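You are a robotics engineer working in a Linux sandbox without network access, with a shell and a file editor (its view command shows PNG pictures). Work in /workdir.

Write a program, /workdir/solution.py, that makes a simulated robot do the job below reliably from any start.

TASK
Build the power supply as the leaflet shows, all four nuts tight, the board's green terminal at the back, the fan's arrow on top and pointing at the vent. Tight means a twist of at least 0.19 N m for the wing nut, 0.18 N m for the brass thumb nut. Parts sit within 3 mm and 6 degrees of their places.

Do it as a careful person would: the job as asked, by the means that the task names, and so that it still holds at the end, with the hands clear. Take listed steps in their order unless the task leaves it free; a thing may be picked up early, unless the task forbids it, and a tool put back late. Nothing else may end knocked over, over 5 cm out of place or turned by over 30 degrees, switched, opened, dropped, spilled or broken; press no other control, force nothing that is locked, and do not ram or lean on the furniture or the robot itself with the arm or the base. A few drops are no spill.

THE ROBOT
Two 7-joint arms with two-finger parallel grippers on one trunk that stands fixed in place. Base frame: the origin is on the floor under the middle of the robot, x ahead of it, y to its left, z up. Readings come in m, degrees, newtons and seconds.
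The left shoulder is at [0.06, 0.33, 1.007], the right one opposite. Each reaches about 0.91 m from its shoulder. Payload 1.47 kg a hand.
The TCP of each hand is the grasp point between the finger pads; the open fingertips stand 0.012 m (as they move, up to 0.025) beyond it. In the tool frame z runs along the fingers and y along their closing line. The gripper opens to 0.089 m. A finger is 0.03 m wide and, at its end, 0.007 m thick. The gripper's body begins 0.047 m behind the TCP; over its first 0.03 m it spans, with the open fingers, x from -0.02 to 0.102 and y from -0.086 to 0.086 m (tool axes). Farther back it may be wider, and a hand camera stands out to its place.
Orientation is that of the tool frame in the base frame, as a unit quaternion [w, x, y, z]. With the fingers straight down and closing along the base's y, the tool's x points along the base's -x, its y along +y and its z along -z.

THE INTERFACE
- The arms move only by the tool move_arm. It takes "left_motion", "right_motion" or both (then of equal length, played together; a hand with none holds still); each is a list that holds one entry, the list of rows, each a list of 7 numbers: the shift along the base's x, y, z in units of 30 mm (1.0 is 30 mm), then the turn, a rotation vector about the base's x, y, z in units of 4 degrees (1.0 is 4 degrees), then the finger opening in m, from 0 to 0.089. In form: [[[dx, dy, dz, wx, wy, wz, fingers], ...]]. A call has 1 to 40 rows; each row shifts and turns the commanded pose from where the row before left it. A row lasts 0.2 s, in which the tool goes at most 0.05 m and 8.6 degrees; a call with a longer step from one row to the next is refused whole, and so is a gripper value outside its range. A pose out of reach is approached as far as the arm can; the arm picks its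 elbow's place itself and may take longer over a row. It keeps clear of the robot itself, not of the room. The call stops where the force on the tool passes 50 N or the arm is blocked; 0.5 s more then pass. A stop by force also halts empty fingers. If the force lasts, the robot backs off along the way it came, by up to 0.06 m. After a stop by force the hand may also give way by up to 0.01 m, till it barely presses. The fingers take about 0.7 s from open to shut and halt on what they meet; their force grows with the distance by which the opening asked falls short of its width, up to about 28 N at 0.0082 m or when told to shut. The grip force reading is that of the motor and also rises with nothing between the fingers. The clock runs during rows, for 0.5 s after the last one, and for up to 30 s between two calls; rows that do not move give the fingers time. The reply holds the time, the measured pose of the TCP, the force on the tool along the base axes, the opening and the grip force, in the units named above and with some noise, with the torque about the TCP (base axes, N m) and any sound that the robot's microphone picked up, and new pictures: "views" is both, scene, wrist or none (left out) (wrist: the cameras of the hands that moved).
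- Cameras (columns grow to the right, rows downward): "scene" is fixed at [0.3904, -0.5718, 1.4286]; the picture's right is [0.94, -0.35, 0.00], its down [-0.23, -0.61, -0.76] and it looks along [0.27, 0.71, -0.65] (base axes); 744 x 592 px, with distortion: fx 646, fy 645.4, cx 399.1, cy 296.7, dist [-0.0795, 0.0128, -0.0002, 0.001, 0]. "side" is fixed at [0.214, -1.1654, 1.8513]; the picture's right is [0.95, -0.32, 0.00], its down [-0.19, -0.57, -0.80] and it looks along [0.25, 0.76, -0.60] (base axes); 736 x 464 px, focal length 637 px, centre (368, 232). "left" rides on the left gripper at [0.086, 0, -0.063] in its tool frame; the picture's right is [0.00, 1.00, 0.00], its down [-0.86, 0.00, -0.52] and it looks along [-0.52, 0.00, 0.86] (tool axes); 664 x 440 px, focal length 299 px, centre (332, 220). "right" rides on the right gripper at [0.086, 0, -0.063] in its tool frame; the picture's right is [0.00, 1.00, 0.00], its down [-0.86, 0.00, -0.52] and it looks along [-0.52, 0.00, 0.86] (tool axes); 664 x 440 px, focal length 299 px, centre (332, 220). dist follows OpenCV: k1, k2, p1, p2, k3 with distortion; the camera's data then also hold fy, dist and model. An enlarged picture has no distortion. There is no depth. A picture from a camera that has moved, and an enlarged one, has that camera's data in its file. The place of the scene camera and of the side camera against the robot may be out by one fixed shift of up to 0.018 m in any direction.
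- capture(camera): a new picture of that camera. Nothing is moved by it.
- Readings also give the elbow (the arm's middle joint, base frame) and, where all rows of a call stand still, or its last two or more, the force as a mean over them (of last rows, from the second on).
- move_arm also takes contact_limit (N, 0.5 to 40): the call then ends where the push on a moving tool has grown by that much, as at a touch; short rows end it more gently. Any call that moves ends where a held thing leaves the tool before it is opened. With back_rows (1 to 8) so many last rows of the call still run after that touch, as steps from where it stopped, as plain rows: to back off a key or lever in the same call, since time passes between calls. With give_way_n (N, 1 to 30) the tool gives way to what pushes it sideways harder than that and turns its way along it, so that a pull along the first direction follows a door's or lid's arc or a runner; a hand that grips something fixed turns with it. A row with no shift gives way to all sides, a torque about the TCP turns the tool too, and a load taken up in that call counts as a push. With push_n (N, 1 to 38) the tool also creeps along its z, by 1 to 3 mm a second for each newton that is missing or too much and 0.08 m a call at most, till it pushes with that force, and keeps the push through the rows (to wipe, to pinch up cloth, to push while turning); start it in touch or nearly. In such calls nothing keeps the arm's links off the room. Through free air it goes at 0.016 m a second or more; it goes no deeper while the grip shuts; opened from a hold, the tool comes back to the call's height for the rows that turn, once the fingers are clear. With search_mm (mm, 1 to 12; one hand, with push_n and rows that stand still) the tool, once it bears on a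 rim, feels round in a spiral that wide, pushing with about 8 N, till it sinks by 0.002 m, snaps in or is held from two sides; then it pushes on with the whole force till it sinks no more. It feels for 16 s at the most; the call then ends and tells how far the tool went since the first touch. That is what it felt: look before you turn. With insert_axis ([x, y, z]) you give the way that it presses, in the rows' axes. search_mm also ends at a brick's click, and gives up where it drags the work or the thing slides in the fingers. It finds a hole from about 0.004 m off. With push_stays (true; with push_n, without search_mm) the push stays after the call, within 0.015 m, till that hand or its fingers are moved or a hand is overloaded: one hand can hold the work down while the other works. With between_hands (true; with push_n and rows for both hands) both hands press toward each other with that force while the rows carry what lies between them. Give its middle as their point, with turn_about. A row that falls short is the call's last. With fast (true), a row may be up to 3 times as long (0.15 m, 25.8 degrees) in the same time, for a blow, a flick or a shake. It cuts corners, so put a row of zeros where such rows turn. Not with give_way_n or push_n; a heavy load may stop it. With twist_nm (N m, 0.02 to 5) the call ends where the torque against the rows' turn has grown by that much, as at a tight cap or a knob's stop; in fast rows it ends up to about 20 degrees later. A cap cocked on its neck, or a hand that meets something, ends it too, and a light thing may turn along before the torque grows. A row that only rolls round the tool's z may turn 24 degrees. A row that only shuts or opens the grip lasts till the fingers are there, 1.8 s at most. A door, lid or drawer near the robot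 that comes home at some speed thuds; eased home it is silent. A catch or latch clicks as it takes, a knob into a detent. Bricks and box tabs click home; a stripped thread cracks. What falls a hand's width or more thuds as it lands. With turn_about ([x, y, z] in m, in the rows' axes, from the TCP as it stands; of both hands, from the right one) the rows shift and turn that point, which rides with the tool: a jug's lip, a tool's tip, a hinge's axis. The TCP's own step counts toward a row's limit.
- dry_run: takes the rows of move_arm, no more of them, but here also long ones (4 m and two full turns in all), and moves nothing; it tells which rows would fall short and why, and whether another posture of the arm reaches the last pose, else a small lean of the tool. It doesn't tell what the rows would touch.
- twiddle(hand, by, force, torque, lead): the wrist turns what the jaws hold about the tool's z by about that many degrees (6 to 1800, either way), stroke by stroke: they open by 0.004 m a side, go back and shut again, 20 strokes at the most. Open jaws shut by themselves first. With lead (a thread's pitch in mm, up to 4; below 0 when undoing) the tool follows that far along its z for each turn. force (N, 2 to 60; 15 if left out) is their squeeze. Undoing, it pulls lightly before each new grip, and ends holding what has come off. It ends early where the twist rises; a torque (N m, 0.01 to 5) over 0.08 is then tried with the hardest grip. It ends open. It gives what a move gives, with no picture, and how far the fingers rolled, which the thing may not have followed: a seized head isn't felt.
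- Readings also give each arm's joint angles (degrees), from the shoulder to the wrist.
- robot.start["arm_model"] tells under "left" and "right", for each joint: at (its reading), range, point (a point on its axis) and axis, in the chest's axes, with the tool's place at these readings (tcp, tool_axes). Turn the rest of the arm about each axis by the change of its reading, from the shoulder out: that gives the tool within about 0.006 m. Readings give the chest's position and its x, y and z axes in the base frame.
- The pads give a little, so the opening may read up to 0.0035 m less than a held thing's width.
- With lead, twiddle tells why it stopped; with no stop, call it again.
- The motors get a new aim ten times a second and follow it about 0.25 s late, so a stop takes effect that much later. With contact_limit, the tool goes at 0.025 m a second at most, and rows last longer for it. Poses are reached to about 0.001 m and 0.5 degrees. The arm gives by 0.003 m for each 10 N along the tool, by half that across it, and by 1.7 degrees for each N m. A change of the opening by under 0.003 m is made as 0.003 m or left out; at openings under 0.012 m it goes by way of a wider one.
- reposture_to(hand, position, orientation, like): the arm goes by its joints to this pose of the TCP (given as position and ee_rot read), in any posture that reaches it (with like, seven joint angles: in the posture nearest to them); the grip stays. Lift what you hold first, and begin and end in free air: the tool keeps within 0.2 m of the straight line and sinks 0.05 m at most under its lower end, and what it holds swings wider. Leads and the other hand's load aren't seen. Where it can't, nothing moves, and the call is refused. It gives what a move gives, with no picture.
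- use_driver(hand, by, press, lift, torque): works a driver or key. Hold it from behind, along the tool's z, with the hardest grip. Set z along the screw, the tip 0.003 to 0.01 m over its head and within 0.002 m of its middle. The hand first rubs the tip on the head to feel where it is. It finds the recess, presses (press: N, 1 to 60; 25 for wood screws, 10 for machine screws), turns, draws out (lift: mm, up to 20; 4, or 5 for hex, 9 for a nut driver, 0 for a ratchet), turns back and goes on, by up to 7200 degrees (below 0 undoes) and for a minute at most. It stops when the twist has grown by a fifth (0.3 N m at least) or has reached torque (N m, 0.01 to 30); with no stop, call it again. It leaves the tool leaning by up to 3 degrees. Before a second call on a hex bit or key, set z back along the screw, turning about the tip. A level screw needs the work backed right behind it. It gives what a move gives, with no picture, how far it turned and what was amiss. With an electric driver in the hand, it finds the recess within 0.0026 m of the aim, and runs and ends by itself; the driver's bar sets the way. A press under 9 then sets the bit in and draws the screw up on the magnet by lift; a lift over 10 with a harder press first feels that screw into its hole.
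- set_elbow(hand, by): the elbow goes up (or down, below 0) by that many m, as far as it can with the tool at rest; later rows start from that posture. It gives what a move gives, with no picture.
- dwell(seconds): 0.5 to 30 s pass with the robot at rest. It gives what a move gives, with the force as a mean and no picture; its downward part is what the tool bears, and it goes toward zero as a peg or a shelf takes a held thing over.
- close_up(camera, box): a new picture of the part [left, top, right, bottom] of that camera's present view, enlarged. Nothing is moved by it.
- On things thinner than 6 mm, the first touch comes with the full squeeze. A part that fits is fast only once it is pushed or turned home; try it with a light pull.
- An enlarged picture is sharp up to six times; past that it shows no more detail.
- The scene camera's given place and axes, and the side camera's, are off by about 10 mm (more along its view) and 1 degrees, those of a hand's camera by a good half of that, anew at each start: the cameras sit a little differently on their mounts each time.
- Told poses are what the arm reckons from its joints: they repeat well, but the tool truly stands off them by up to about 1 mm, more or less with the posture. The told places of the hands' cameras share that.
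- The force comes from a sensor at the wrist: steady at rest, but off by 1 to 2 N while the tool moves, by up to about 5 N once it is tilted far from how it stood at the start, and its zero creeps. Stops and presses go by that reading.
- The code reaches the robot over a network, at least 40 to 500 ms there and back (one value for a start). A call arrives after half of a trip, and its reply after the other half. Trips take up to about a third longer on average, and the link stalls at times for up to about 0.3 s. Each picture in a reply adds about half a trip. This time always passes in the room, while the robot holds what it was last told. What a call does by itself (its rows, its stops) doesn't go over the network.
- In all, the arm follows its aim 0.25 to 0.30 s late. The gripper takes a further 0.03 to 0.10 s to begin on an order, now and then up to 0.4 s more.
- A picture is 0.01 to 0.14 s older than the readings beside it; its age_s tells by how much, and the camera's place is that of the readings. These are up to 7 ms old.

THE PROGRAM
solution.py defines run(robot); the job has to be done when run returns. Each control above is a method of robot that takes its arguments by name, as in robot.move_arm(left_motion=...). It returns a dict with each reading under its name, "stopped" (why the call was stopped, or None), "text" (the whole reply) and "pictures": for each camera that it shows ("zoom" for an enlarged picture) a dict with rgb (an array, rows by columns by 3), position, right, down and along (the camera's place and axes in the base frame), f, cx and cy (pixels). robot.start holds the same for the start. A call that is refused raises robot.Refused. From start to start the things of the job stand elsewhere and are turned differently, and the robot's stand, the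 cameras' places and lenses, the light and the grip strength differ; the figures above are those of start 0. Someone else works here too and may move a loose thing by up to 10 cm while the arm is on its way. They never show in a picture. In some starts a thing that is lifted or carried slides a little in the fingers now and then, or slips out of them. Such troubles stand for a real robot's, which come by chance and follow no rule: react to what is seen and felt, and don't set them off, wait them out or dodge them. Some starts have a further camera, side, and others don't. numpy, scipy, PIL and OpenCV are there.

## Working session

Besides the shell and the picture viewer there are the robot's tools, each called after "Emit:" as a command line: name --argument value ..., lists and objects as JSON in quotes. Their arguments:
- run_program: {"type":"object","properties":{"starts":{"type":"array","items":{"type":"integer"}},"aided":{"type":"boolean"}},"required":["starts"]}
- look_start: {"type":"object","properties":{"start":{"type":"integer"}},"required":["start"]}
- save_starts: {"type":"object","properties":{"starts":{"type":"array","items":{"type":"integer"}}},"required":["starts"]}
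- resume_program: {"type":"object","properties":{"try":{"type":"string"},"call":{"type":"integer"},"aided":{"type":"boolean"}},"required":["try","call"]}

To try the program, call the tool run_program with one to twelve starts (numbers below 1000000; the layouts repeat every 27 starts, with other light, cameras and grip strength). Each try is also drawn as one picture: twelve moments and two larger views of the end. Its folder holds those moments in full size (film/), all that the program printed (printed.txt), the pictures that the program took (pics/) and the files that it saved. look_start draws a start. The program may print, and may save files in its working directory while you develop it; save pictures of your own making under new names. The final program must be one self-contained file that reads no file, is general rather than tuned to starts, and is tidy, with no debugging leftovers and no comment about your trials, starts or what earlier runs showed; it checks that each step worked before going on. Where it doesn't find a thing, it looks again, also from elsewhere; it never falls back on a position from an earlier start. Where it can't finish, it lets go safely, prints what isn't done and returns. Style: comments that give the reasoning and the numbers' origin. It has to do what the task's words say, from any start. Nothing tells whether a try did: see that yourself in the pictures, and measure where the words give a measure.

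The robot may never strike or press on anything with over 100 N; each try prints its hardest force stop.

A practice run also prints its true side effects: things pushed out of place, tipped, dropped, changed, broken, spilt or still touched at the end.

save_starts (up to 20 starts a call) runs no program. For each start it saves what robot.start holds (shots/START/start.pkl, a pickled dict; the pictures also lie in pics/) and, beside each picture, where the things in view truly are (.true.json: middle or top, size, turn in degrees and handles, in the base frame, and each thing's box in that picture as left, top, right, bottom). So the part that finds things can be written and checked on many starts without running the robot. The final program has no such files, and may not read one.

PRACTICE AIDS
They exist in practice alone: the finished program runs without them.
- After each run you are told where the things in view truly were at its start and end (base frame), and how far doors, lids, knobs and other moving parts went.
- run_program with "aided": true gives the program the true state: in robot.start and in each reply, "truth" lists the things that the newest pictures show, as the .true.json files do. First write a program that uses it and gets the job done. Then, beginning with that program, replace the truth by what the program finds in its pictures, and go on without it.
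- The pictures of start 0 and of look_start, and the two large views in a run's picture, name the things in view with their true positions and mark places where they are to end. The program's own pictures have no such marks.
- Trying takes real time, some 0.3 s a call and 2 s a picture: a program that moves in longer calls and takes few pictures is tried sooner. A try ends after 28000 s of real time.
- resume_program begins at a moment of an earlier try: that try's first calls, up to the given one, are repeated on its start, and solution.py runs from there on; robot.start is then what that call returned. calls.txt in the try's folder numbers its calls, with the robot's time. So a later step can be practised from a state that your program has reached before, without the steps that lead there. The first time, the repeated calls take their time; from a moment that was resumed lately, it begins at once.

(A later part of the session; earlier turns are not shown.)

Emit:
run_program --starts '[1000,1001,1002,1003,1004,1005,1006,1007,1008,1009,1010,1011]' --aided false

```text
start 1000: the program ran to its end; ended at 1597 s after 909 calls; force stops 0; side effects: none; picture: runs/024_start1000/film.png
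truly, at the start (base frame, m): rubber pad middle [0.581, 0.143, 0.764], turned -94.0 degrees; ring transformer middle [0.635, 0.343, 0.763], turned -39.0 degrees; steel clamp disc middle [0.671, 0.137, 0.764], turned -94.0 degrees; rubber pad middle [0.587, 0.242, 0.764], turned -94.0 degrees; ring transformer middle [0.797, 0.331, 0.764], turned -86.0 degrees; steel clamp disc middle [0.677, 0.237, 0.764], turned -94.0 degrees; nylon spacer middle [0.523, 0.024, 0.759], turned 167.0 degrees; nylon spacer middle [0.593, -0.305, 0.759], turned -81.0 degrees; nylon spacer middle [0.558, -0.215, 0.759], turned -14.0 degrees; nylon spacer middle [0.505, -0.3, 0.759], turned -27.0 degrees; rectifier board middle [0.699, -0.296, 0.78], turned -94.0 degrees; cooling fan middle [0.697, -0.372, 0.782], turned 108.0 degrees; wing nut middle [0.559, -0.009, 0.759], turned -112.0 degrees; wing nut middle [0.511, -0.035, 0.759], turned -10.0 degrees; brass thumb nut middle [0.48, -0.181, 0.752], turned 88.0 degrees; brass thumb nut middle [0.472, -0.254, 0.752], turned -96.0 degrees
truly, at the end (base frame, m): rubber pad middle [0.704, 0.02, 0.761], turned -141.0 degrees; ring transformer middle [0.698, -0.059, 0.779], turned 172.0 degrees; steel clamp disc middle [0.704, 0.019, 0.796], turned -113.0 degrees; rubber pad middle [0.698, -0.059, 0.761], turned -135.0 degrees; ring transformer middle [0.704, 0.019, 0.779], turned 150.0 degrees; steel clamp disc middle [0.699, -0.059, 0.796], turned -114.0 degrees; nylon spacer middle [0.741, -0.115, 0.767], turned 136.0 degrees; nylon spacer middle [0.649, -0.109, 0.767], turned 15.0 degrees; nylon spacer middle [0.738, -0.167, 0.767], turned -66.0 degrees; nylon spacer middle [0.646, -0.161, 0.767], turned -103.0 degrees; rectifier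 board middle [0.694, -0.138, 0.79], turned -94.0 degrees; cooling fan middle [0.69, -0.208, 0.79], turned -94.0 degrees; wing nut middle [0.703, 0.019, 0.806], turned 162.0 degrees; wing nut middle [0.698, -0.059, 0.806], turned 22.0 degrees; brass thumb nut middle [0.738, -0.167, 0.783], turned 171.0 degrees; brass thumb nut middle [0.649, -0.11, 0.783], turned -126.0 degrees
A setback: the spacer slipped out of the fingers.
A thumb nut is tightened to 0.27 N m.
A thumb nut is tightened to 0.32 N m.
A wing nut is tightened to 0.31 N m.
A wing nut is tightened to 0.31 N m.
The power supply is built.

start 1001: the program ran to its end; ended at 1722 s after 846 calls; force stops 1, the hardest at 50 N; side effects: none; picture: runs/024_start1001/film.png
truly, at the start (base frame, m): rubber pad middle [0.507, 0.207, 0.764], turned -87.0 degrees; ring transformer middle [0.589, 0.41, 0.765], turned 27.0 degrees; steel clamp disc middle [0.597, 0.212, 0.764], turned -87.0 degrees; rubber pad middle [0.501, 0.306, 0.764], turned -87.0 degrees; ring transformer middle [0.728, 0.208, 0.768], turned -118.0 degrees; steel clamp disc middle [0.591, 0.312, 0.764], turned -87.0 degrees; nylon spacer middle [0.664, -0.293, 0.759], turned 33.0 degrees; nylon spacer middle [0.452, -0.363, 0.747], turned 146.0 degrees; nylon spacer middle [0.768, -0.32, 0.759], turned -146.0 degrees; nylon spacer middle [0.541, -0.178, 0.759], turned 135.0 degrees; rectifier board middle [0.677, -0.214, 0.78], turned -87.0 degrees; cooling fan middle [0.708, -0.344, 0.782], turned 158.0 degrees; wing nut middle [0.519, 0.136, 0.759], turned 130.0 degrees; wing nut middle [0.453, 0.115, 0.759], turned -106.0 degrees; brass thumb nut middle [0.439, -0.049, 0.747], turned 51.0 degrees; brass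 thumb nut middle [0.516, -0.123, 0.759], turned -136.0 degrees
truly, at the end (base frame, m): rubber pad middle [0.643, 0.099, 0.761], turned -154.0 degrees; ring transformer middle [0.648, 0.021, 0.779], turned -114.0 degrees; steel clamp disc middle [0.645, 0.099, 0.796], turned -102.0 degrees; rubber pad middle [0.648, 0.021, 0.761], turned -177.0 degrees; ring transformer middle [0.644, 0.099, 0.779], turned -154.0 degrees; steel clamp disc middle [0.647, 0.021, 0.796], turned -105.0 degrees; nylon spacer middle [0.698, -0.082, 0.767], turned 125.0 degrees; nylon spacer middle [0.607, -0.087, 0.767], turned -115.0 degrees; nylon spacer middle [0.696, -0.03, 0.767], turned -131.0 degrees; nylon spacer middle [0.605, -0.035, 0.767], turned 118.0 degrees; rectifier board middle [0.652, -0.058, 0.79], turned -88.0 degrees; cooling fan middle [0.655, -0.129, 0.79], turned -87.0 degrees; wing nut middle [0.643, 0.099, 0.806], turned 125.0 degrees; wing nut middle [0.648, 0.021, 0.806], turned 149.0 degrees; brass thumb nut middle [0.605, -0.035, 0.783], turned -157.0 degrees; brass thumb nut middle [0.699, -0.082, 0.783], turned -151.0 degrees
A thumb nut is tightened to 0.25 N m.
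A thumb nut is tightened to 0.26 N m.
A wing nut is tightened to 0.32 N m.
A wing nut is tightened to 0.33 N m.
The power supply is built.

start 1002: the program ran to its end; ended at 1999 s after 1095 calls; force stops 0; side effects: none; picture: runs/024_start1002/film.png
truly, at the start (base frame, m): rubber pad middle [0.586, 0.326, 0.764], turned -90.0 degrees; ring transformer middle [0.806, 0.313, 0.768], turned -46.0 degrees; steel clamp disc middle [0.676, 0.325, 0.764], turned -90.0 degrees; rubber pad middle [0.586, 0.426, 0.764], turned -90.0 degrees; ring transformer middle [0.795, 0.52, 0.765], turned -93.0 degrees; steel clamp disc middle [0.676, 0.425, 0.764], turned -90.0 degrees; nylon spacer middle [0.567, 0.212, 0.759], turned 127.0 degrees; nylon spacer middle [0.554, -0.062, 0.759], turned 48.0 degrees; nylon spacer middle [0.519, -0.069, 0.759], turned 9.0 degrees; nylon spacer middle [0.502, -0.134, 0.747], turned -177.0 degrees; rectifier board middle [0.729, -0.105, 0.78], turned -90.0 degrees; cooling fan middle [0.867, -0.195, 0.75], turned -101.0 degrees; wing nut middle [0.503, 0.193, 0.749], turned -176.0 degrees; wing nut middle [0.602, 0.168, 0.759], turned 83.0 degrees; brass thumb nut middle [0.539, 0.087, 0.759], turned 126.0 degrees; brass thumb nut middle [0.601, 0.067, 0.759], turned 8.0 degrees
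truly, at the end (base frame, m): rubber pad middle [0.715, 0.211, 0.761], turned -127.0 degrees; ring transformer middle [0.715, 0.212, 0.779], turned -97.0 degrees; steel clamp disc middle [0.715, 0.211, 0.796], turned -100.0 degrees; rubber pad middle [0.714, 0.133, 0.761], turned -171.0 degrees; ring transformer middle [0.713, 0.134, 0.779], turned 151.0 degrees; steel clamp disc middle [0.714, 0.134, 0.796], turned -128.0 degrees; nylon spacer middle [0.759, 0.079, 0.767], turned 127.0 degrees; nylon spacer middle [0.667, 0.08, 0.767], turned 71.0 degrees; nylon spacer middle [0.666, 0.028, 0.767], turned 19.0 degrees; nylon spacer middle [0.759, 0.027, 0.767], turned 178.0 degrees; rectifier board middle [0.714, 0.053, 0.79], turned -91.0 degrees; cooling fan middle [0.712, -0.016, 0.79], turned -91.0 degrees; wing nut middle [0.714, 0.133, 0.806], turned 159.0 degrees; wing nut middle [0.715, 0.211, 0.806], turned -172.0 degrees; brass thumb nut middle [0.667, 0.08, 0.783], turned 139.0 degrees; brass thumb nut middle [0.759, 0.027, 0.783], turned -12.0 degrees
A thumb nut is tightened to 0.35 N m.
A thumb nut is tightened to 0.30 N m.
A wing nut is tightened to 0.33 N m.
A wing nut is tightened to 0.30 N m.
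The power supply is built.

start 1003: the program ran to its end; ended at 1801 s after 1017 calls; force stops 0; side effects: none; picture: runs/024_start1003/film.png
truly, at the start (base frame, m): rubber pad middle [0.574, 0.34, 0.764], turned -85.0 degrees; ring transformer middle [0.805, 0.397, 0.768], turned 173.0 degrees; steel clamp disc middle [0.664, 0.347, 0.764], turned -85.0 degrees; rubber pad middle [0.566, 0.44, 0.764], turned -85.0 degrees; ring transformer middle [0.675, 0.551, 0.764], turned 65.0 degrees; steel clamp disc middle [0.656, 0.447, 0.764], turned -85.0 degrees; nylon spacer middle [0.56, 0.217, 0.759], turned 112.0 degrees; nylon spacer middle [0.627, 0.055, 0.759], turned 4.0 degrees; nylon spacer middle [0.828, 0.089, 0.759], turned -144.0 degrees; nylon spacer middle [0.643, -0.185, 0.759], turned 129.0 degrees; rectifier board middle [0.753, -0.077, 0.78], turned -85.0 degrees; cooling fan middle [0.821, -0.191, 0.782], turned 29.0 degrees; wing nut middle [0.51, 0.202, 0.749], turned 55.0 degrees; wing nut middle [0.606, 0.184, 0.759], turned -31.0 degrees; brass thumb nut middle [0.546, 0.107, 0.759], turned -68.0 degrees; brass thumb nut middle [0.56, -0.056, 0.759], turned 42.0 degrees
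truly, at the end (base frame, m): rubber pad middle [0.712, 0.238, 0.761], turned -156.0 degrees; ring transformer middle [0.713, 0.238, 0.779], turned 89.0 degrees; steel clamp disc middle [0.712, 0.237, 0.796], turned -125.0 degrees; rubber pad middle [0.718, 0.16, 0.761], turned 151.0 degrees; ring transformer middle [0.718, 0.16, 0.779], turned -77.0 degrees; steel clamp disc middle [0.719, 0.16, 0.796], turned -84.0 degrees; nylon spacer middle [0.767, 0.11, 0.767], turned 137.0 degrees; nylon spacer middle [0.772, 0.057, 0.767], turned -18.0 degrees; nylon spacer middle [0.676, 0.103, 0.767], turned -107.0 degrees; nylon spacer middle [0.68, 0.052, 0.767], turned 175.0 degrees; rectifier board middle [0.724, 0.08, 0.79], turned -86.0 degrees; cooling fan middle [0.729, 0.011, 0.79], turned -85.0 degrees; wing nut middle [0.718, 0.16, 0.806], turned 163.0 degrees; wing nut middle [0.712, 0.238, 0.806], turned 179.0 degrees; brass thumb nut middle [0.772, 0.058, 0.783], turned -87.0 degrees; brass thumb nut middle [0.676, 0.103, 0.783], turned 75.0 degrees
A thumb nut is tightened to 0.38 N m.
A thumb nut is tightened to 0.28 N m.
A setback: the rubber pad slipped out of the fingers.
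A setback: the transformer slipped out of the fingers.
A wing nut is tightened to 0.34 N m.
A setback: the fingers missed the wing nut.
A wing nut is tightened to 0.32 N m.
The power supply is built.

start 1004: the program ran to its end; ended at 1704 s after 996 calls; force stops 0; side effects: none; picture: runs/024_start1004/film.png
truly, at the start (base frame, m): rubber pad middle [0.591, 0.33, 0.764], turned -86.0 degrees; ring transformer middle [0.754, 0.362, 0.768], turned 91.0 degrees; steel clamp disc middle [0.681, 0.337, 0.764], turned -86.0 degrees; rubber pad middle [0.584, 0.43, 0.764], turned -86.0 degrees; ring transformer middle [0.806, 0.48, 0.768], turned -113.0 degrees; steel clamp disc middle [0.674, 0.436, 0.764], turned -86.0 degrees; nylon spacer middle [0.613, -0.271, 0.759], turned -86.0 degrees; nylon spacer middle [0.568, -0.133, 0.759], turned 139.0 degrees; nylon spacer middle [0.834, -0.193, 0.759], turned -106.0 degrees; nylon spacer middle [0.658, -0.09, 0.759], turned 68.0 degrees; rectifier board middle [0.766, -0.088, 0.78], turned -86.0 degrees; cooling fan middle [0.764, -0.24, 0.782], turned 69.0 degrees; wing nut middle [0.518, 0.282, 0.749], turned 80.0 degrees; wing nut middle [0.522, 0.143, 0.748], turned 48.0 degrees; brass thumb nut middle [0.543, 0.094, 0.759], turned -50.0 degrees; brass thumb nut middle [0.544, 0.027, 0.759], turned -169.0 degrees
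truly, at the end (base frame, m): rubber pad middle [0.729, 0.224, 0.761], turned -124.0 degrees; ring transformer middle [0.73, 0.224, 0.779], turned 37.0 degrees; steel clamp disc middle [0.73, 0.224, 0.796], turned -101.0 degrees; rubber pad middle [0.735, 0.146, 0.761], turned -171.0 degrees; ring transformer middle [0.735, 0.146, 0.779], turned -177.0 degrees; steel clamp disc middle [0.736, 0.146, 0.796], turned -113.0 degrees; nylon spacer middle [0.696, 0.037, 0.767], turned -5.0 degrees; nylon spacer middle [0.785, 0.096, 0.767], turned -177.0 degrees; nylon spacer middle [0.693, 0.09, 0.767], turned -108.0 degrees; nylon spacer middle [0.788, 0.043, 0.767], turned 11.0 degrees; rectifier board middle [0.741, 0.066, 0.79], turned -86.0 degrees; cooling fan middle [0.747, -0.003, 0.79], turned -85.0 degrees; wing nut middle [0.735, 0.146, 0.806], turned -176.0 degrees; wing nut middle [0.729, 0.224, 0.806], turned 167.0 degrees; brass thumb nut middle [0.789, 0.044, 0.783], turned 12.0 degrees; brass thumb nut middle [0.693, 0.089, 0.783], turned -172.0 degrees
A setback: the fingers missed the spacer.
A setback: the spacer is not where it was.
A thumb nut is tightened to 0.30 N m.
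A thumb nut is tightened to 0.27 N m.
A wing nut is tightened to 0.33 N m.
A wing nut is tightened to 0.30 N m.
The power supply is built.

start 1005: the program ran to its end; ended at 1858 s after 928 calls; force stops 0; side effects: none; picture: runs/024_start1005/film.png
truly, at the start (base frame, m): rubber pad middle [0.499, 0.463, 0.764], turned -77.0 degrees; ring transformer middle [0.679, 0.516, 0.768], turned 95.0 degrees; steel clamp disc middle [0.587, 0.482, 0.764], turned -77.0 degrees; rubber pad middle [0.478, 0.56, 0.764], turned -77.0 degrees; ring transformer middle [0.718, 0.636, 0.765], turned -171.0 degrees; steel clamp disc middle [0.566, 0.58, 0.764], turned -77.0 degrees; nylon spacer middle [0.681, -0.098, 0.759], turned 166.0 degrees; nylon spacer middle [0.502, 0.225, 0.759], turned -158.0 degrees; nylon spacer middle [0.504, 0.051, 0.746], turned -79.0 degrees; nylon spacer middle [0.667, -0.035, 0.759], turned -50.0 degrees; rectifier board middle [0.734, 0.074, 0.78], turned -77.0 degrees; cooling fan middle [0.789, 0.004, 0.782], turned 153.0 degrees; wing nut middle [0.459, 0.367, 0.759], turned 21.0 degrees; wing nut middle [0.493, 0.3, 0.759], turned -67.0 degrees; brass thumb nut middle [0.574, 0.2, 0.759], turned -145.0 degrees; brass thumb nut middle [0.575, 0.11, 0.759], turned -173.0 degrees
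truly, at the end (base frame, m): rubber pad middle [0.65, 0.378, 0.761], turned -168.0 degrees; ring transformer middle [0.65, 0.379, 0.779], turned 21.0 degrees; steel clamp disc middle [0.651, 0.379, 0.796], turned -81.0 degrees; rubber pad middle [0.667, 0.302, 0.761], turned 176.0 degrees; ring transformer middle [0.667, 0.303, 0.779], turned 125.0 degrees; steel clamp disc middle [0.667, 0.303, 0.796], turned -93.0 degrees; nylon spacer middle [0.645, 0.19, 0.767], turned -177.0 degrees; nylon spacer middle [0.734, 0.209, 0.767], turned -158.0 degrees; nylon spacer middle [0.724, 0.26, 0.767], turned -89.0 degrees; rectifier board middle [0.685, 0.225, 0.79], turned -78.0 degrees; cooling fan middle [0.7, 0.157, 0.79], turned -77.0 degrees; wing nut middle [0.667, 0.303, 0.806], turned 176.0 degrees; wing nut middle [0.65, 0.379, 0.806], turned -174.0 degrees; brass thumb nut middle [0.735, 0.209, 0.783], turned -145.0 degrees; brass thumb nut middle [0.634, 0.24, 0.783], turned -139.0 degrees; green job board middle [0.629, 0.271, 0.752], turned -77.0 degrees
A thumb nut is tightened to 0.26 N m.
A thumb nut is tightened to 0.24 N m.
A wing nut is tightened to 0.32 N m.
A wing nut is tightened to 0.31 N m.
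The power supply is built.

start 1006: the program ran to its end; ended at 1849 s after 1011 calls; force stops 0; side effects: none; picture: runs/024_start1006/film.png
truly, at the start (base frame, m): rubber pad middle [0.447, 0.467, 0.764], turned -75.0 degrees; ring transformer middle [0.626, 0.514, 0.768], turned -75.0 degrees; steel clamp disc middle [0.534, 0.49, 0.764], turned -75.0 degrees; rubber pad middle [0.422, 0.564, 0.764], turned -75.0 degrees; ring transformer middle [0.501, 0.67, 0.768], turned 75.0 degrees; steel clamp disc middle [0.509, 0.587, 0.764], turned -75.0 degrees; nylon spacer middle [0.796, 0.126, 0.746], turned 113.0 degrees; nylon spacer middle [0.723, -0.104, 0.747], turned 0.0 degrees; nylon spacer middle [0.548, -0.04, 0.759], turned 169.0 degrees; nylon spacer middle [0.621, 0.06, 0.759], turned -155.0 degrees; rectifier board middle [0.695, 0.087, 0.78], turned -75.0 degrees; cooling fan middle [0.754, 0.022, 0.782], turned 162.0 degrees; wing nut middle [0.431, 0.379, 0.759], turned -71.0 degrees; wing nut middle [0.487, 0.293, 0.759], turned 3.0 degrees; brass thumb nut middle [0.431, 0.198, 0.752], turned -75.0 degrees; brass thumb nut middle [0.512, 0.121, 0.759], turned 108.0 degrees
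truly, at the end (base frame, m): rubber pad middle [0.601, 0.387, 0.761], turned -162.0 degrees; ring transformer middle [0.6, 0.387, 0.779], turned -149.0 degrees; steel clamp disc middle [0.601, 0.387, 0.796], turned -64.0 degrees; rubber pad middle [0.618, 0.311, 0.761], turned 177.0 degrees; ring transformer middle [0.62, 0.311, 0.779], turned 3.0 degrees; steel clamp disc middle [0.619, 0.312, 0.796], turned -116.0 degrees; nylon spacer middle [0.587, 0.249, 0.767], turned 36.0 degrees; nylon spacer middle [0.599, 0.198, 0.767], turned -101.0 degrees; nylon spacer middle [0.676, 0.27, 0.767], turned 173.0 degrees; rectifier board middle [0.637, 0.234, 0.79], turned -76.0 degrees; cooling fan middle [0.655, 0.167, 0.79], turned -76.0 degrees; wing nut middle [0.619, 0.312, 0.806], turned 13.0 degrees; wing nut middle [0.601, 0.387, 0.806], turned -171.0 degrees; brass thumb nut middle [0.587, 0.248, 0.783], turned -130.0 degrees; brass thumb nut middle [0.689, 0.219, 0.783], turned 125.0 degrees; green job board middle [0.583, 0.28, 0.752], turned -75.0 degrees
A setback: there is no way to take the spacer.
A setback: the thumb nut is not where it was.
A thumb nut is tightened to 0.27 N m.
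A thumb nut is tightened to 0.24 N m.
A wing nut is tightened to 0.32 N m.
A wing nut is tightened to 0.31 N m.
The power supply is built.

start 1007: the program ran to its end; ended at 1424 s after 855 calls; force stops 0; side effects: none; picture: runs/024_start1007/film.png
truly, at the start (base frame, m): rubber pad middle [0.561, 0.205, 0.764], turned -92.0 degrees; ring transformer middle [0.521, 0.4, 0.766], turned -1.0 degrees; steel clamp disc middle [0.651, 0.202, 0.764], turned -92.0 degrees; rubber pad middle [0.565, 0.305, 0.764], turned -92.0 degrees; ring transformer middle [0.771, 0.345, 0.768], turned 169.0 degrees; steel clamp disc middle [0.655, 0.302, 0.764], turned -92.0 degrees; nylon spacer middle [0.79, -0.025, 0.759], turned 95.0 degrees; nylon spacer middle [0.51, -0.384, 0.759], turned 131.0 degrees; nylon spacer middle [0.436, -0.375, 0.747], turned -58.0 degrees; nylon spacer middle [0.576, -0.125, 0.759], turned 41.0 degrees; rectifier board middle [0.691, -0.23, 0.78], turned -92.0 degrees; cooling fan middle [0.666, -0.382, 0.782], turned 31.0 degrees; wing nut middle [0.576, 0.101, 0.759], turned 116.0 degrees; wing nut middle [0.503, 0.032, 0.759], turned -96.0 degrees; brass thumb nut middle [0.558, -0.059, 0.759], turned -76.0 degrees; brass thumb nut middle [0.513, -0.162, 0.759], turned -172.0 degrees
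truly, at the end (base frame, m): rubber pad middle [0.687, 0.086, 0.761], turned -152.0 degrees; ring transformer middle [0.685, 0.007, 0.779], turned -150.0 degrees; steel clamp disc middle [0.688, 0.086, 0.796], turned -66.0 degrees; rubber pad middle [0.685, 0.007, 0.761], turned -146.0 degrees; ring transformer middle [0.687, 0.086, 0.779], turned 96.0 degrees; steel clamp disc middle [0.684, 0.008, 0.796], turned -120.0 degrees; nylon spacer middle [0.637, -0.044, 0.767], turned 139.0 degrees; nylon spacer middle [0.729, -0.048, 0.767], turned -165.0 degrees; nylon spacer middle [0.635, -0.096, 0.767], turned 14.0 degrees; nylon spacer middle [0.727, -0.099, 0.767], turned 17.0 degrees; rectifier board middle [0.682, -0.072, 0.79], turned -92.0 degrees; cooling fan middle [0.68, -0.142, 0.79], turned -92.0 degrees; wing nut middle [0.687, 0.085, 0.806], turned -173.0 degrees; wing nut middle [0.684, 0.007, 0.806], turned 149.0 degrees; brass thumb nut middle [0.727, -0.1, 0.783], turned -84.0 degrees; brass thumb nut middle [0.637, -0.045, 0.783], turned -162.0 degrees
A thumb nut is tightened to 0.26 N m.
A thumb nut is tightened to 0.27 N m.
A wing nut is tightened to 0.32 N m.
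A wing nut is tightened to 0.33 N m.
The power supply is built.

start 1008: the program ran to its end; ended at 1689 s after 906 calls; force stops 0; side effects: none; picture: runs/024_start1008/film.png
truly, at the start (base frame, m): rubber pad middle [0.508, 0.219, 0.764], turned -88.0 degrees; ring transformer middle [0.693, 0.224, 0.768], turned -88.0 degrees; steel clamp disc middle [0.598, 0.222, 0.764], turned -88.0 degrees; rubber pad middle [0.505, 0.319, 0.764], turned -88.0 degrees; ring transformer middle [0.555, 0.421, 0.764], turned 58.0 degrees; steel clamp disc middle [0.595, 0.321, 0.764], turned -88.0 degrees; nylon spacer middle [0.463, -0.344, 0.759], turned 61.0 degrees; nylon spacer middle [0.491, -0.139, 0.759], turned -37.0 degrees; nylon spacer middle [0.482, -0.219, 0.759], turned 42.0 degrees; nylon spacer middle [0.627, -0.381, 0.759], turned -171.0 degrees; rectifier board middle [0.665, -0.207, 0.78], turned -88.0 degrees; cooling fan middle [0.632, -0.328, 0.782], turned -29.0 degrees; wing nut middle [0.432, 0.112, 0.75], turned -11.0 degrees; wing nut middle [0.502, 0.059, 0.761], turned 2.0 degrees; brass thumb nut middle [0.482, -0.027, 0.759], turned 137.0 degrees; brass thumb nut middle [0.433, -0.141, 0.747], turned -50.0 degrees
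truly, at the end (base frame, m): rubber pad middle [0.641, 0.109, 0.761], turned -100.0 degrees; ring transformer middle [0.641, 0.108, 0.779], turned -120.0 degrees; steel clamp disc middle [0.641, 0.108, 0.796], turned -92.0 degrees; rubber pad middle [0.643, 0.03, 0.761], turned -126.0 degrees; ring transformer middle [0.643, 0.031, 0.779], turned -82.0 degrees; steel clamp disc middle [0.643, 0.031, 0.796], turned -125.0 degrees; nylon spacer middle [0.691, -0.075, 0.767], turned 11.0 degrees; nylon spacer middle [0.598, -0.024, 0.767], turned -64.0 degrees; nylon spacer middle [0.69, -0.022, 0.767], turned 15.0 degrees; nylon spacer middle [0.599, -0.076, 0.767], turned -50.0 degrees; rectifier board middle [0.645, -0.049, 0.79], turned -89.0 degrees; cooling fan middle [0.647, -0.119, 0.79], turned -89.0 degrees; wing nut middle [0.643, 0.03, 0.806], turned 134.0 degrees; wing nut middle [0.641, 0.108, 0.806], turned -19.0 degrees; brass thumb nut middle [0.691, -0.074, 0.783], turned 104.0 degrees; brass thumb nut middle [0.598, -0.025, 0.783], turned -34.0 degrees
A thumb nut is tightened to 0.29 N m.
A thumb nut is tightened to 0.24 N m.
A wing nut is tightened to 0.31 N m.
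A setback: the fingers missed the wing nut.
A setback: the wing nut slipped out of the fingers.
A wing nut is tightened to 0.32 N m.
The power supply is built.

start 1009: the program ran to its end; ended at 1638 s after 897 calls; force stops 0; side effects: none; picture: runs/024_start1009/film.png
truly, at the start (base frame, m): rubber pad middle [0.496, 0.296, 0.764], turned -87.0 degrees; ring transformer middle [0.58, 0.498, 0.765], turned -97.0 degrees; steel clamp disc middle [0.586, 0.301, 0.764], turned -87.0 degrees; rubber pad middle [0.49, 0.395, 0.764], turned -87.0 degrees; ring transformer middle [0.495, 0.498, 0.764], turned 104.0 degrees; steel clamp disc middle [0.58, 0.401, 0.764], turned -87.0 degrees; nylon spacer middle [0.691, -0.224, 0.759], turned 1.0 degrees; nylon spacer middle [0.563, -0.103, 0.759], turned -65.0 degrees; nylon spacer middle [0.507, -0.085, 0.759], turned -49.0 degrees; nylon spacer middle [0.502, -0.24, 0.759], turned -114.0 degrees; rectifier board middle [0.667, -0.125, 0.78], turned -87.0 degrees; cooling fan middle [0.652, -0.358, 0.75], turned 104.0 degrees; wing nut middle [0.432, 0.223, 0.759], turned 39.0 degrees; wing nut middle [0.425, 0.12, 0.747], turned 96.0 degrees; brass thumb nut middle [0.434, 0.012, 0.751], turned -66.0 degrees; brass thumb nut middle [0.493, -0.007, 0.759], turned -46.0 degrees
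truly, at the end (base frame, m): rubber pad middle [0.632, 0.189, 0.761], turned -99.0 degrees; ring transformer middle [0.633, 0.189, 0.779], turned 113.0 degrees; steel clamp disc middle [0.633, 0.188, 0.796], turned -103.0 degrees; rubber pad middle [0.637, 0.11, 0.761], turned -123.0 degrees; ring transformer middle [0.637, 0.11, 0.779], turned -26.0 degrees; steel clamp disc middle [0.638, 0.111, 0.796], turned -108.0 degrees; nylon spacer middle [0.687, 0.06, 0.767], turned 4.0 degrees; nylon spacer middle [0.69, 0.007, 0.767], turned -88.0 degrees; nylon spacer middle [0.595, 0.054, 0.767], turned 37.0 degrees; nylon spacer middle [0.598, 0.002, 0.767], turned 151.0 degrees; rectifier board middle [0.643, 0.031, 0.79], turned -87.0 degrees; cooling fan middle [0.647, -0.039, 0.79], turned -86.0 degrees; wing nut middle [0.637, 0.11, 0.806], turned 175.0 degrees; wing nut middle [0.632, 0.188, 0.806], turned 172.0 degrees; brass thumb nut middle [0.595, 0.054, 0.783], turned -66.0 degrees; brass thumb nut middle [0.69, 0.008, 0.783], turned -18.0 degrees
A thumb nut is tightened to 0.25 N m.
A thumb nut is tightened to 0.30 N m.
A wing nut is tightened to 0.32 N m.
A wing nut is tightened to 0.33 N m.
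The power supply is built.

start 1010: the program ran to its end; ended at 1598 s after 821 calls; force stops 0; side effects: none; picture: runs/024_start1010/film.png
truly, at the start (base frame, m): rubber pad middle [0.562, 0.222, 0.764], turned -99.0 degrees; ring transformer middle [0.777, 0.175, 0.768], turned -135.0 degrees; steel clamp disc middle [0.651, 0.208, 0.764], turned -99.0 degrees; rubber pad middle [0.577, 0.321, 0.764], turned -99.0 degrees; ring transformer middle [0.784, 0.277, 0.768], turned -171.0 degrees; steel clamp disc middle [0.666, 0.307, 0.764], turned -99.0 degrees; nylon spacer middle [0.477, 0.091, 0.759], turned 169.0 degrees; nylon spacer middle [0.537, -0.092, 0.759], turned 152.0 degrees; nylon spacer middle [0.471, -0.368, 0.759], turned 60.0 degrees; nylon spacer middle [0.743, -0.239, 0.747], turned -154.0 degrees; rectifier board middle [0.64, -0.225, 0.78], turned -99.0 degrees; cooling fan middle [0.583, -0.318, 0.782], turned 59.0 degrees; wing nut middle [0.499, 0.123, 0.759], turned 126.0 degrees; wing nut middle [0.528, 0.065, 0.761], turned -9.0 degrees; brass thumb nut middle [0.543, -0.044, 0.759], turned -144.0 degrees; brass thumb nut middle [0.45, -0.153, 0.759], turned -17.0 degrees
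truly, at the end (base frame, m): rubber pad middle [0.673, 0.088, 0.761], turned -148.0 degrees; ring transformer middle [0.674, 0.088, 0.779], turned -178.0 degrees; steel clamp disc middle [0.674, 0.088, 0.796], turned -102.0 degrees; rubber pad middle [0.661, 0.011, 0.761], turned 177.0 degrees; ring transformer middle [0.662, 0.011, 0.779], turned 93.0 degrees; steel clamp disc middle [0.662, 0.011, 0.796], turned -160.0 degrees; nylon spacer middle [0.699, -0.049, 0.767], turned -157.0 degrees; nylon spacer middle [0.69, -0.1, 0.767], turned 139.0 degrees; nylon spacer middle [0.599, -0.086, 0.767], turned 177.0 degrees; nylon spacer middle [0.607, -0.034, 0.767], turned -88.0 degrees; rectifier board middle [0.648, -0.067, 0.79], turned -99.0 degrees; cooling fan middle [0.638, -0.136, 0.79], turned -99.0 degrees; wing nut middle [0.661, 0.011, 0.806], turned 29.0 degrees; wing nut middle [0.673, 0.088, 0.806], turned -17.0 degrees; brass thumb nut middle [0.69, -0.101, 0.783], turned 89.0 degrees; brass thumb nut middle [0.607, -0.035, 0.783], turned 19.0 degrees
A setback: the spacer is not where it was.
A thumb nut is tightened to 0.30 N m.
A thumb nut is tightened to 0.31 N m.
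A wing nut is tightened to 0.33 N m.
A wing nut is tightened to 0.35 N m.
The power supply is built.

start 1011: the program ran to its end; ended at 1561 s after 966 calls; force stops 0; side effects: none; picture: runs/024_start1011/film.png
truly, at the start (base frame, m): rubber pad middle [0.473, 0.384, 0.764], turned -84.0 degrees; ring transformer middle [0.657, 0.403, 0.768], turned -84.0 degrees; steel clamp disc middle [0.563, 0.393, 0.764], turned -84.0 degrees; rubber pad middle [0.463, 0.483, 0.764], turned -84.0 degrees; ring transformer middle [0.643, 0.522, 0.768], turned 72.0 degrees; steel clamp disc middle [0.553, 0.492, 0.764], turned -84.0 degrees; nylon spacer middle [0.729, 0.166, 0.759], turned 102.0 degrees; nylon spacer middle [0.58, -0.194, 0.759], turned 172.0 degrees; nylon spacer middle [0.463, -0.098, 0.759], turned 100.0 degrees; nylon spacer middle [0.512, -0.261, 0.747], turned 167.0 degrees; rectifier board middle [0.662, -0.029, 0.78], turned -84.0 degrees; cooling fan middle [0.736, -0.108, 0.782], turned 176.0 degrees; wing nut middle [0.398, 0.314, 0.747], turned -115.0 degrees; wing nut middle [0.458, 0.249, 0.759], turned -21.0 degrees; brass thumb nut middle [0.446, 0.136, 0.759], turned -14.0 degrees; brass thumb nut middle [0.494, 0.098, 0.759], turned 6.0 degrees
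truly, at the end (base frame, m): rubber pad middle [0.615, 0.282, 0.761], turned -94.0 degrees; ring transformer middle [0.615, 0.283, 0.779], turned -137.0 degrees; steel clamp disc middle [0.615, 0.283, 0.796], turned -70.0 degrees; rubber pad middle [0.623, 0.206, 0.761], turned -129.0 degrees; ring transformer middle [0.623, 0.205, 0.779], turned 3.0 degrees; steel clamp disc middle [0.623, 0.205, 0.796], turned -132.0 degrees; nylon spacer middle [0.588, 0.096, 0.767], turned 124.0 degrees; rectifier board middle [0.631, 0.125, 0.79], turned -85.0 degrees; cooling fan middle [0.637, 0.057, 0.79], turned -84.0 degrees; wing nut middle [0.623, 0.205, 0.806], turned 170.0 degrees; wing nut middle [0.615, 0.283, 0.806], turned 171.0 degrees; brass thumb nut middle [0.582, 0.147, 0.783], turned 8.0 degrees; brass thumb nut middle [0.679, 0.104, 0.783], turned 7.0 degrees; green job board middle [0.58, 0.179, 0.752], turned -84.0 degrees
A setback: the spacer slipped out of the fingers.
A thumb nut is tightened to 0.25 N m.
A setback: the fingers missed the thumb nut.
A setback: the thumb nut is not where it was.
A thumb nut is tightened to 0.23 N m.
A setback: the steel disc slipped out of the fingers.
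A wing nut is tightened to 0.32 N m.
A wing nut is tightened to 0.33 N m.
The power supply is built.
```

View /workdir/runs/024_start1011/film.png

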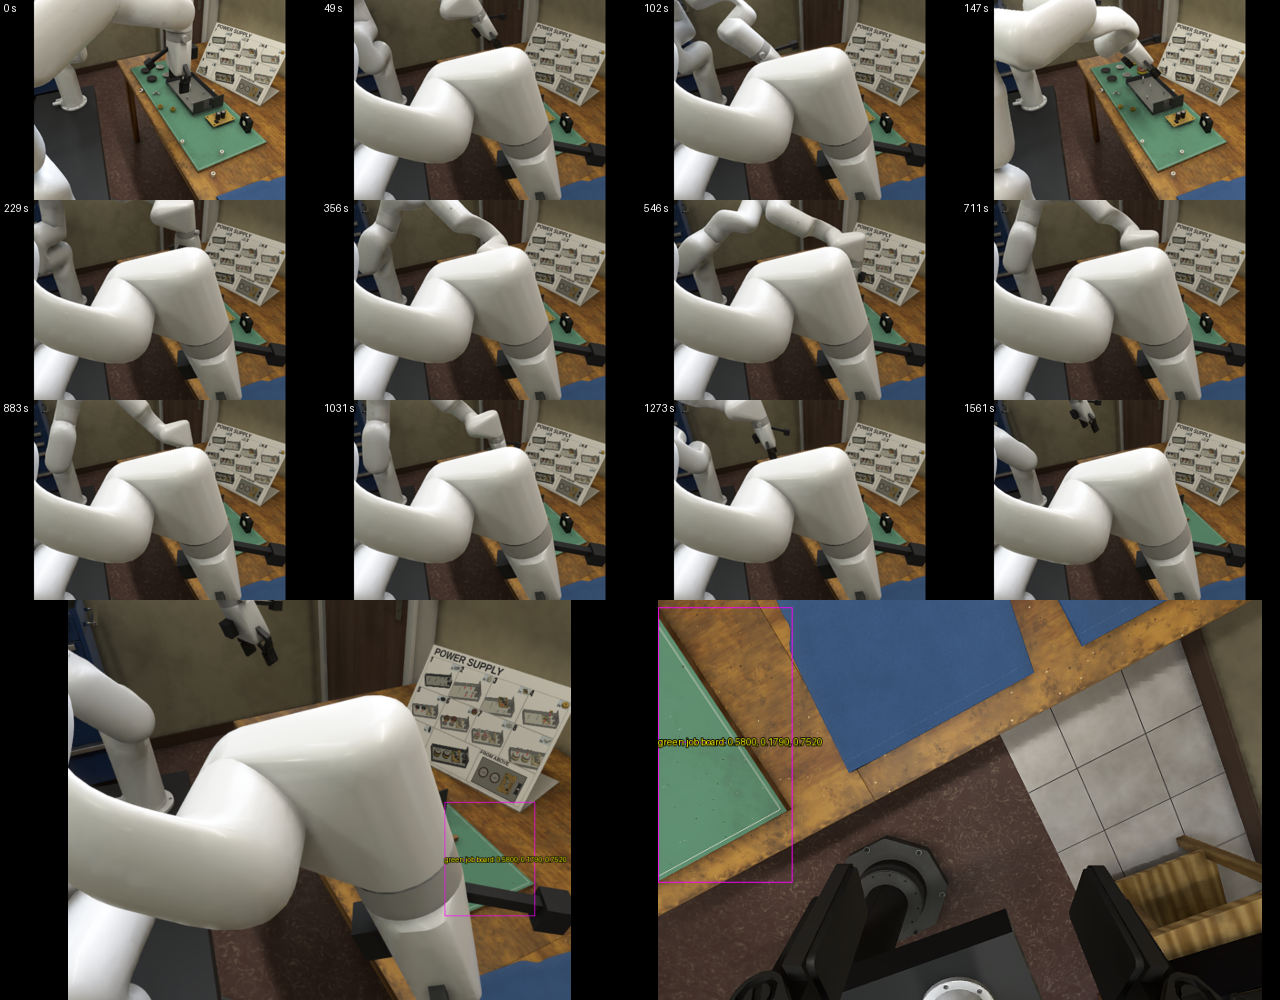

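```bash
cd /workdir && ls runs/024_start1011 && ls runs/024_start1011/film && ls runs/024_start1011/pics | wc -l && ls runs/024_start1011/pics | tail -6 && head -20 runs/024_start1011/calls.txt | cut -c1-220 && tail -8 runs/024_start1011/calls.txt | cut -c1-220; f=$(ls runs/024_start1011/pics/*.json | tail -1); cat $f
```

```text
calls.txt
film
film.png
pics
printed.txt
solution.py
00_0s.png
01_49s.png
02_102s.png
03_147s.png
04_229s.png
05_356s.png
06_546s.png
07_711s.png
08_883s.png
09_1031s.png
10_1273s.png
11_1561s.png
380
938_zoom.json
938_zoom.png
940_left.json
940_left.png
941_zoom.json
941_zoom.png
1 3.7 s reposture_to
2 8.4 s reposture_to
3 8.5 s capture
4 13.7 s reposture_to
5 13.8 s capture
6 13.9 s close_up
7 16.8 s move_arm
8 19.5 s reposture_to
9 22.5 s reposture_to
10 22.6 s capture
11 22.7 s close_up
12 25.4 s move_arm
13 28.3 s reposture_to
14 29.9 s move_arm
15 30.0 s capture
16 31.8 s move_arm
17 31.9 s capture
18 32.0 s close_up
19 33.4 s close_up
20 35.5 s close_up
959 1552.3 s move_arm
960 1553.5 s move_arm
961 1554.7 s move_arm
962 1555.7 s move_arm
963 1556.8 s move_arm
964 1556.9 s close_up
965 1558.4 s move_arm
966 1561.0 s reposture_to
{"position": [0.7099, 0.202, 0.9323], "right": [-0.0628, -0.998, 0.0043], "down": [-0.8541, 0.0559, 0.517], "along": [-0.5163, 0.0289, -0.8559], "f": 926.4, "cx": 284.0, "cy": 148.7, "age_s": 0.089}
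```

```bash
cd /workdir && cat > dev/endm.py <<'EOF'
import sys,glob,cv2,numpy as np
run=sys.argv[1]; tiles=[]
for d in sorted(glob.glob(f'/workdir/runs/{run}_start*')):
    f=sorted(glob.glob(d+'/pics/*_zoom.png'),key=lambda s:int(s.split('/')[-1].split('_')[0]))[-1]
    im=cv2.resize(cv2.imread(f),(520,345)); cv2.putText(im,d.split('start')[-1],(5,25),0,.8,(0,255,255),2); tiles.append(im)
while len(tiles)%3: tiles.append(tiles[0]*0)
cv2.imwrite('/tmp/end.png',np.vstack([np.hstack(tiles[i:i+3]) for i in range(0,len(tiles),3)]))
EOF
cat > dev/sheet.py <<'EOF'
import sys,glob,cv2,numpy as np
d,a,b=sys.argv[1],int(sys.argv[2]),int(sys.argv[3]); pat=sys.argv[4] if len(sys.argv)>4 else '*'
n=lambda s:int(s.split('/')[-1].split('_')[0])
fs=[f for f in sorted(glob.glob(f'/workdir/runs/{d}/pics/*_{pat}.png'),key=n) if a<=n(f)<=b]
cols=max(1,int(np.ceil(np.sqrt(len(fs))))); w=1600//cols; w=min(w,664); h=w*2//3; tiles=[]
for f in fs:
    im=cv2.resize(cv2.imread(f),(w,h),interpolation=cv2.INTER_AREA); cv2.putText(im,str(n(f)),(3,16),0,.55,(0,255,255),2); tiles.append(im)
while len(tiles)%cols: tiles.append(tiles[0]*0)
cv2.imwrite('/tmp/sheet.png',np.vstack([np.hstack(tiles[i:i+cols]) for i in range(0,len(tiles),cols)]))
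EOF
python dev/endm.py 024; python dev/sheet.py 024_start1011 100 330 '[lr]*'
```

```text
(no output)
```

View /tmp/end.png

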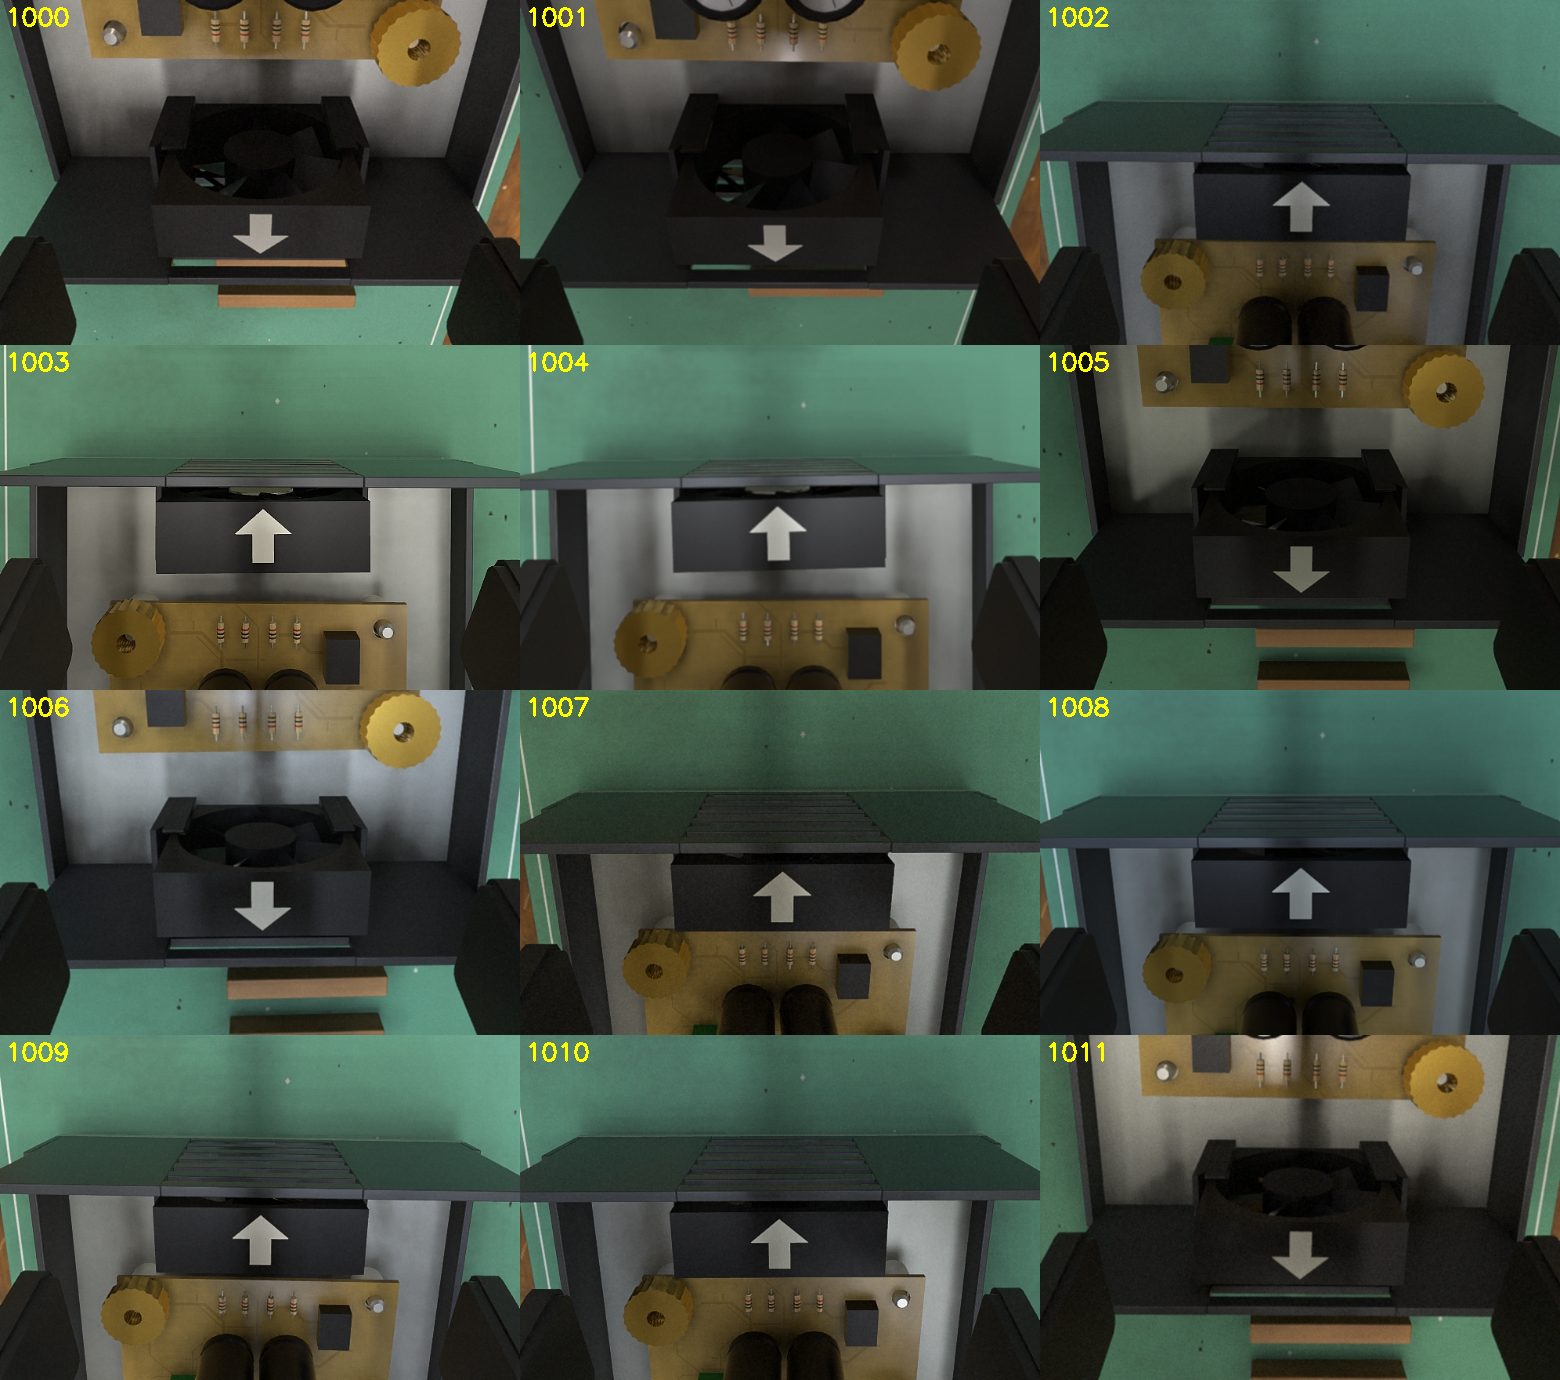

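View /tmp/sheet.png

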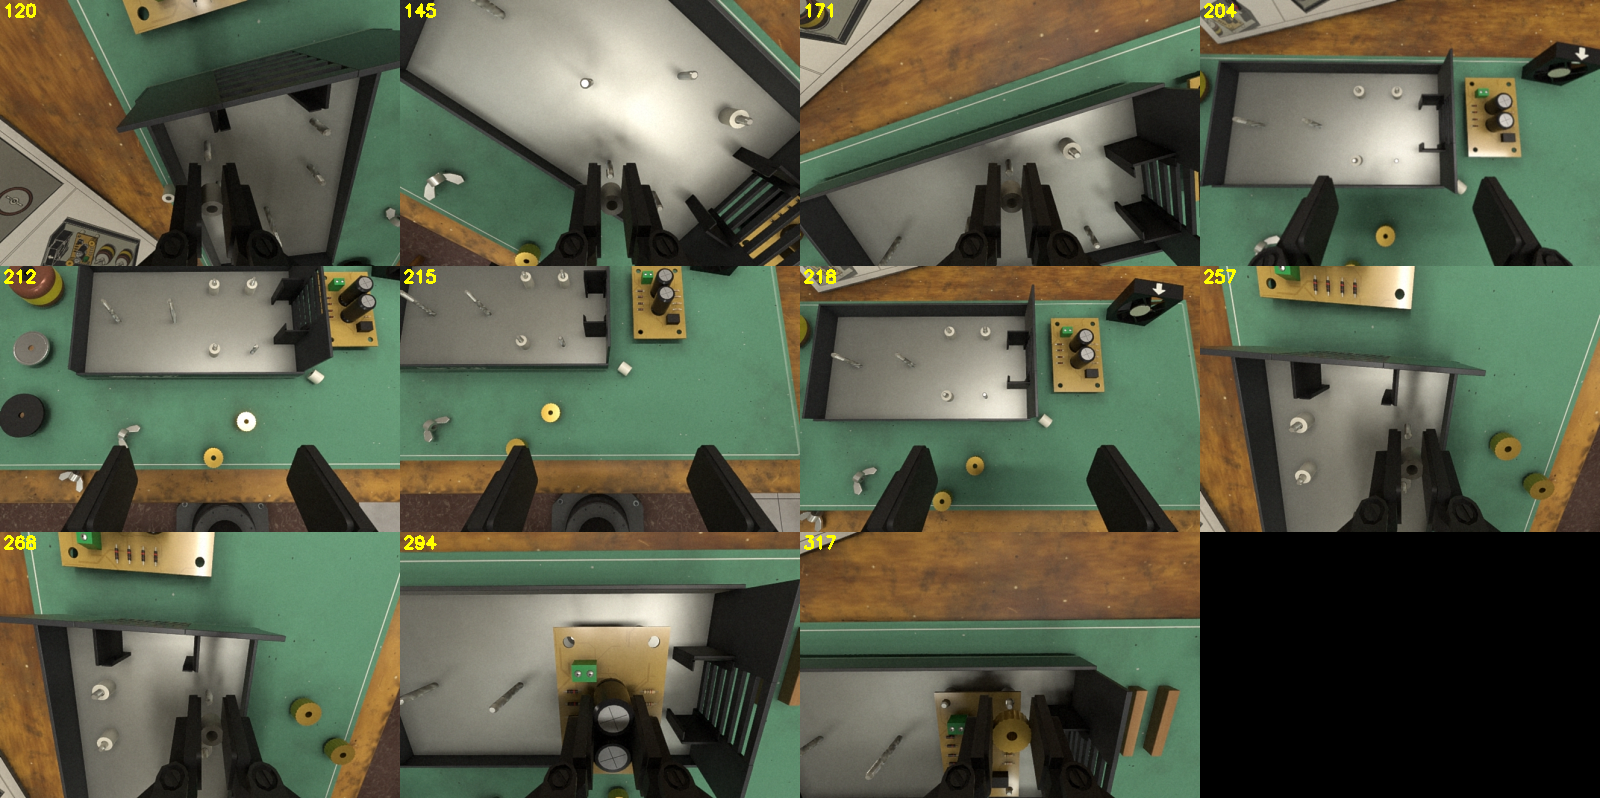

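```bash
cd /workdir && python dev/sheet.py 024_start1005 90 300 '[lr]*' && cp /tmp/sheet.png /tmp/s5.png && python dev/sheet.py 024_start1006 90 330 '[lr]*' && python -c "
import cv2,numpy as np
a,b=cv2.imread('/tmp/s5.png'),cv2.imread('/tmp/sheet.png'); w=min(a.shape[1],b.shape[1]); cv2.imwrite('/tmp/sheet.png',np.vstack([a[:,:w],b[:,:w]]))"; grep -v "move_arm$\|close_up$\|capture$\|reposture_to$\|dwell$" runs/024_start1001/calls.txt | head
```

```text
(no output)
```

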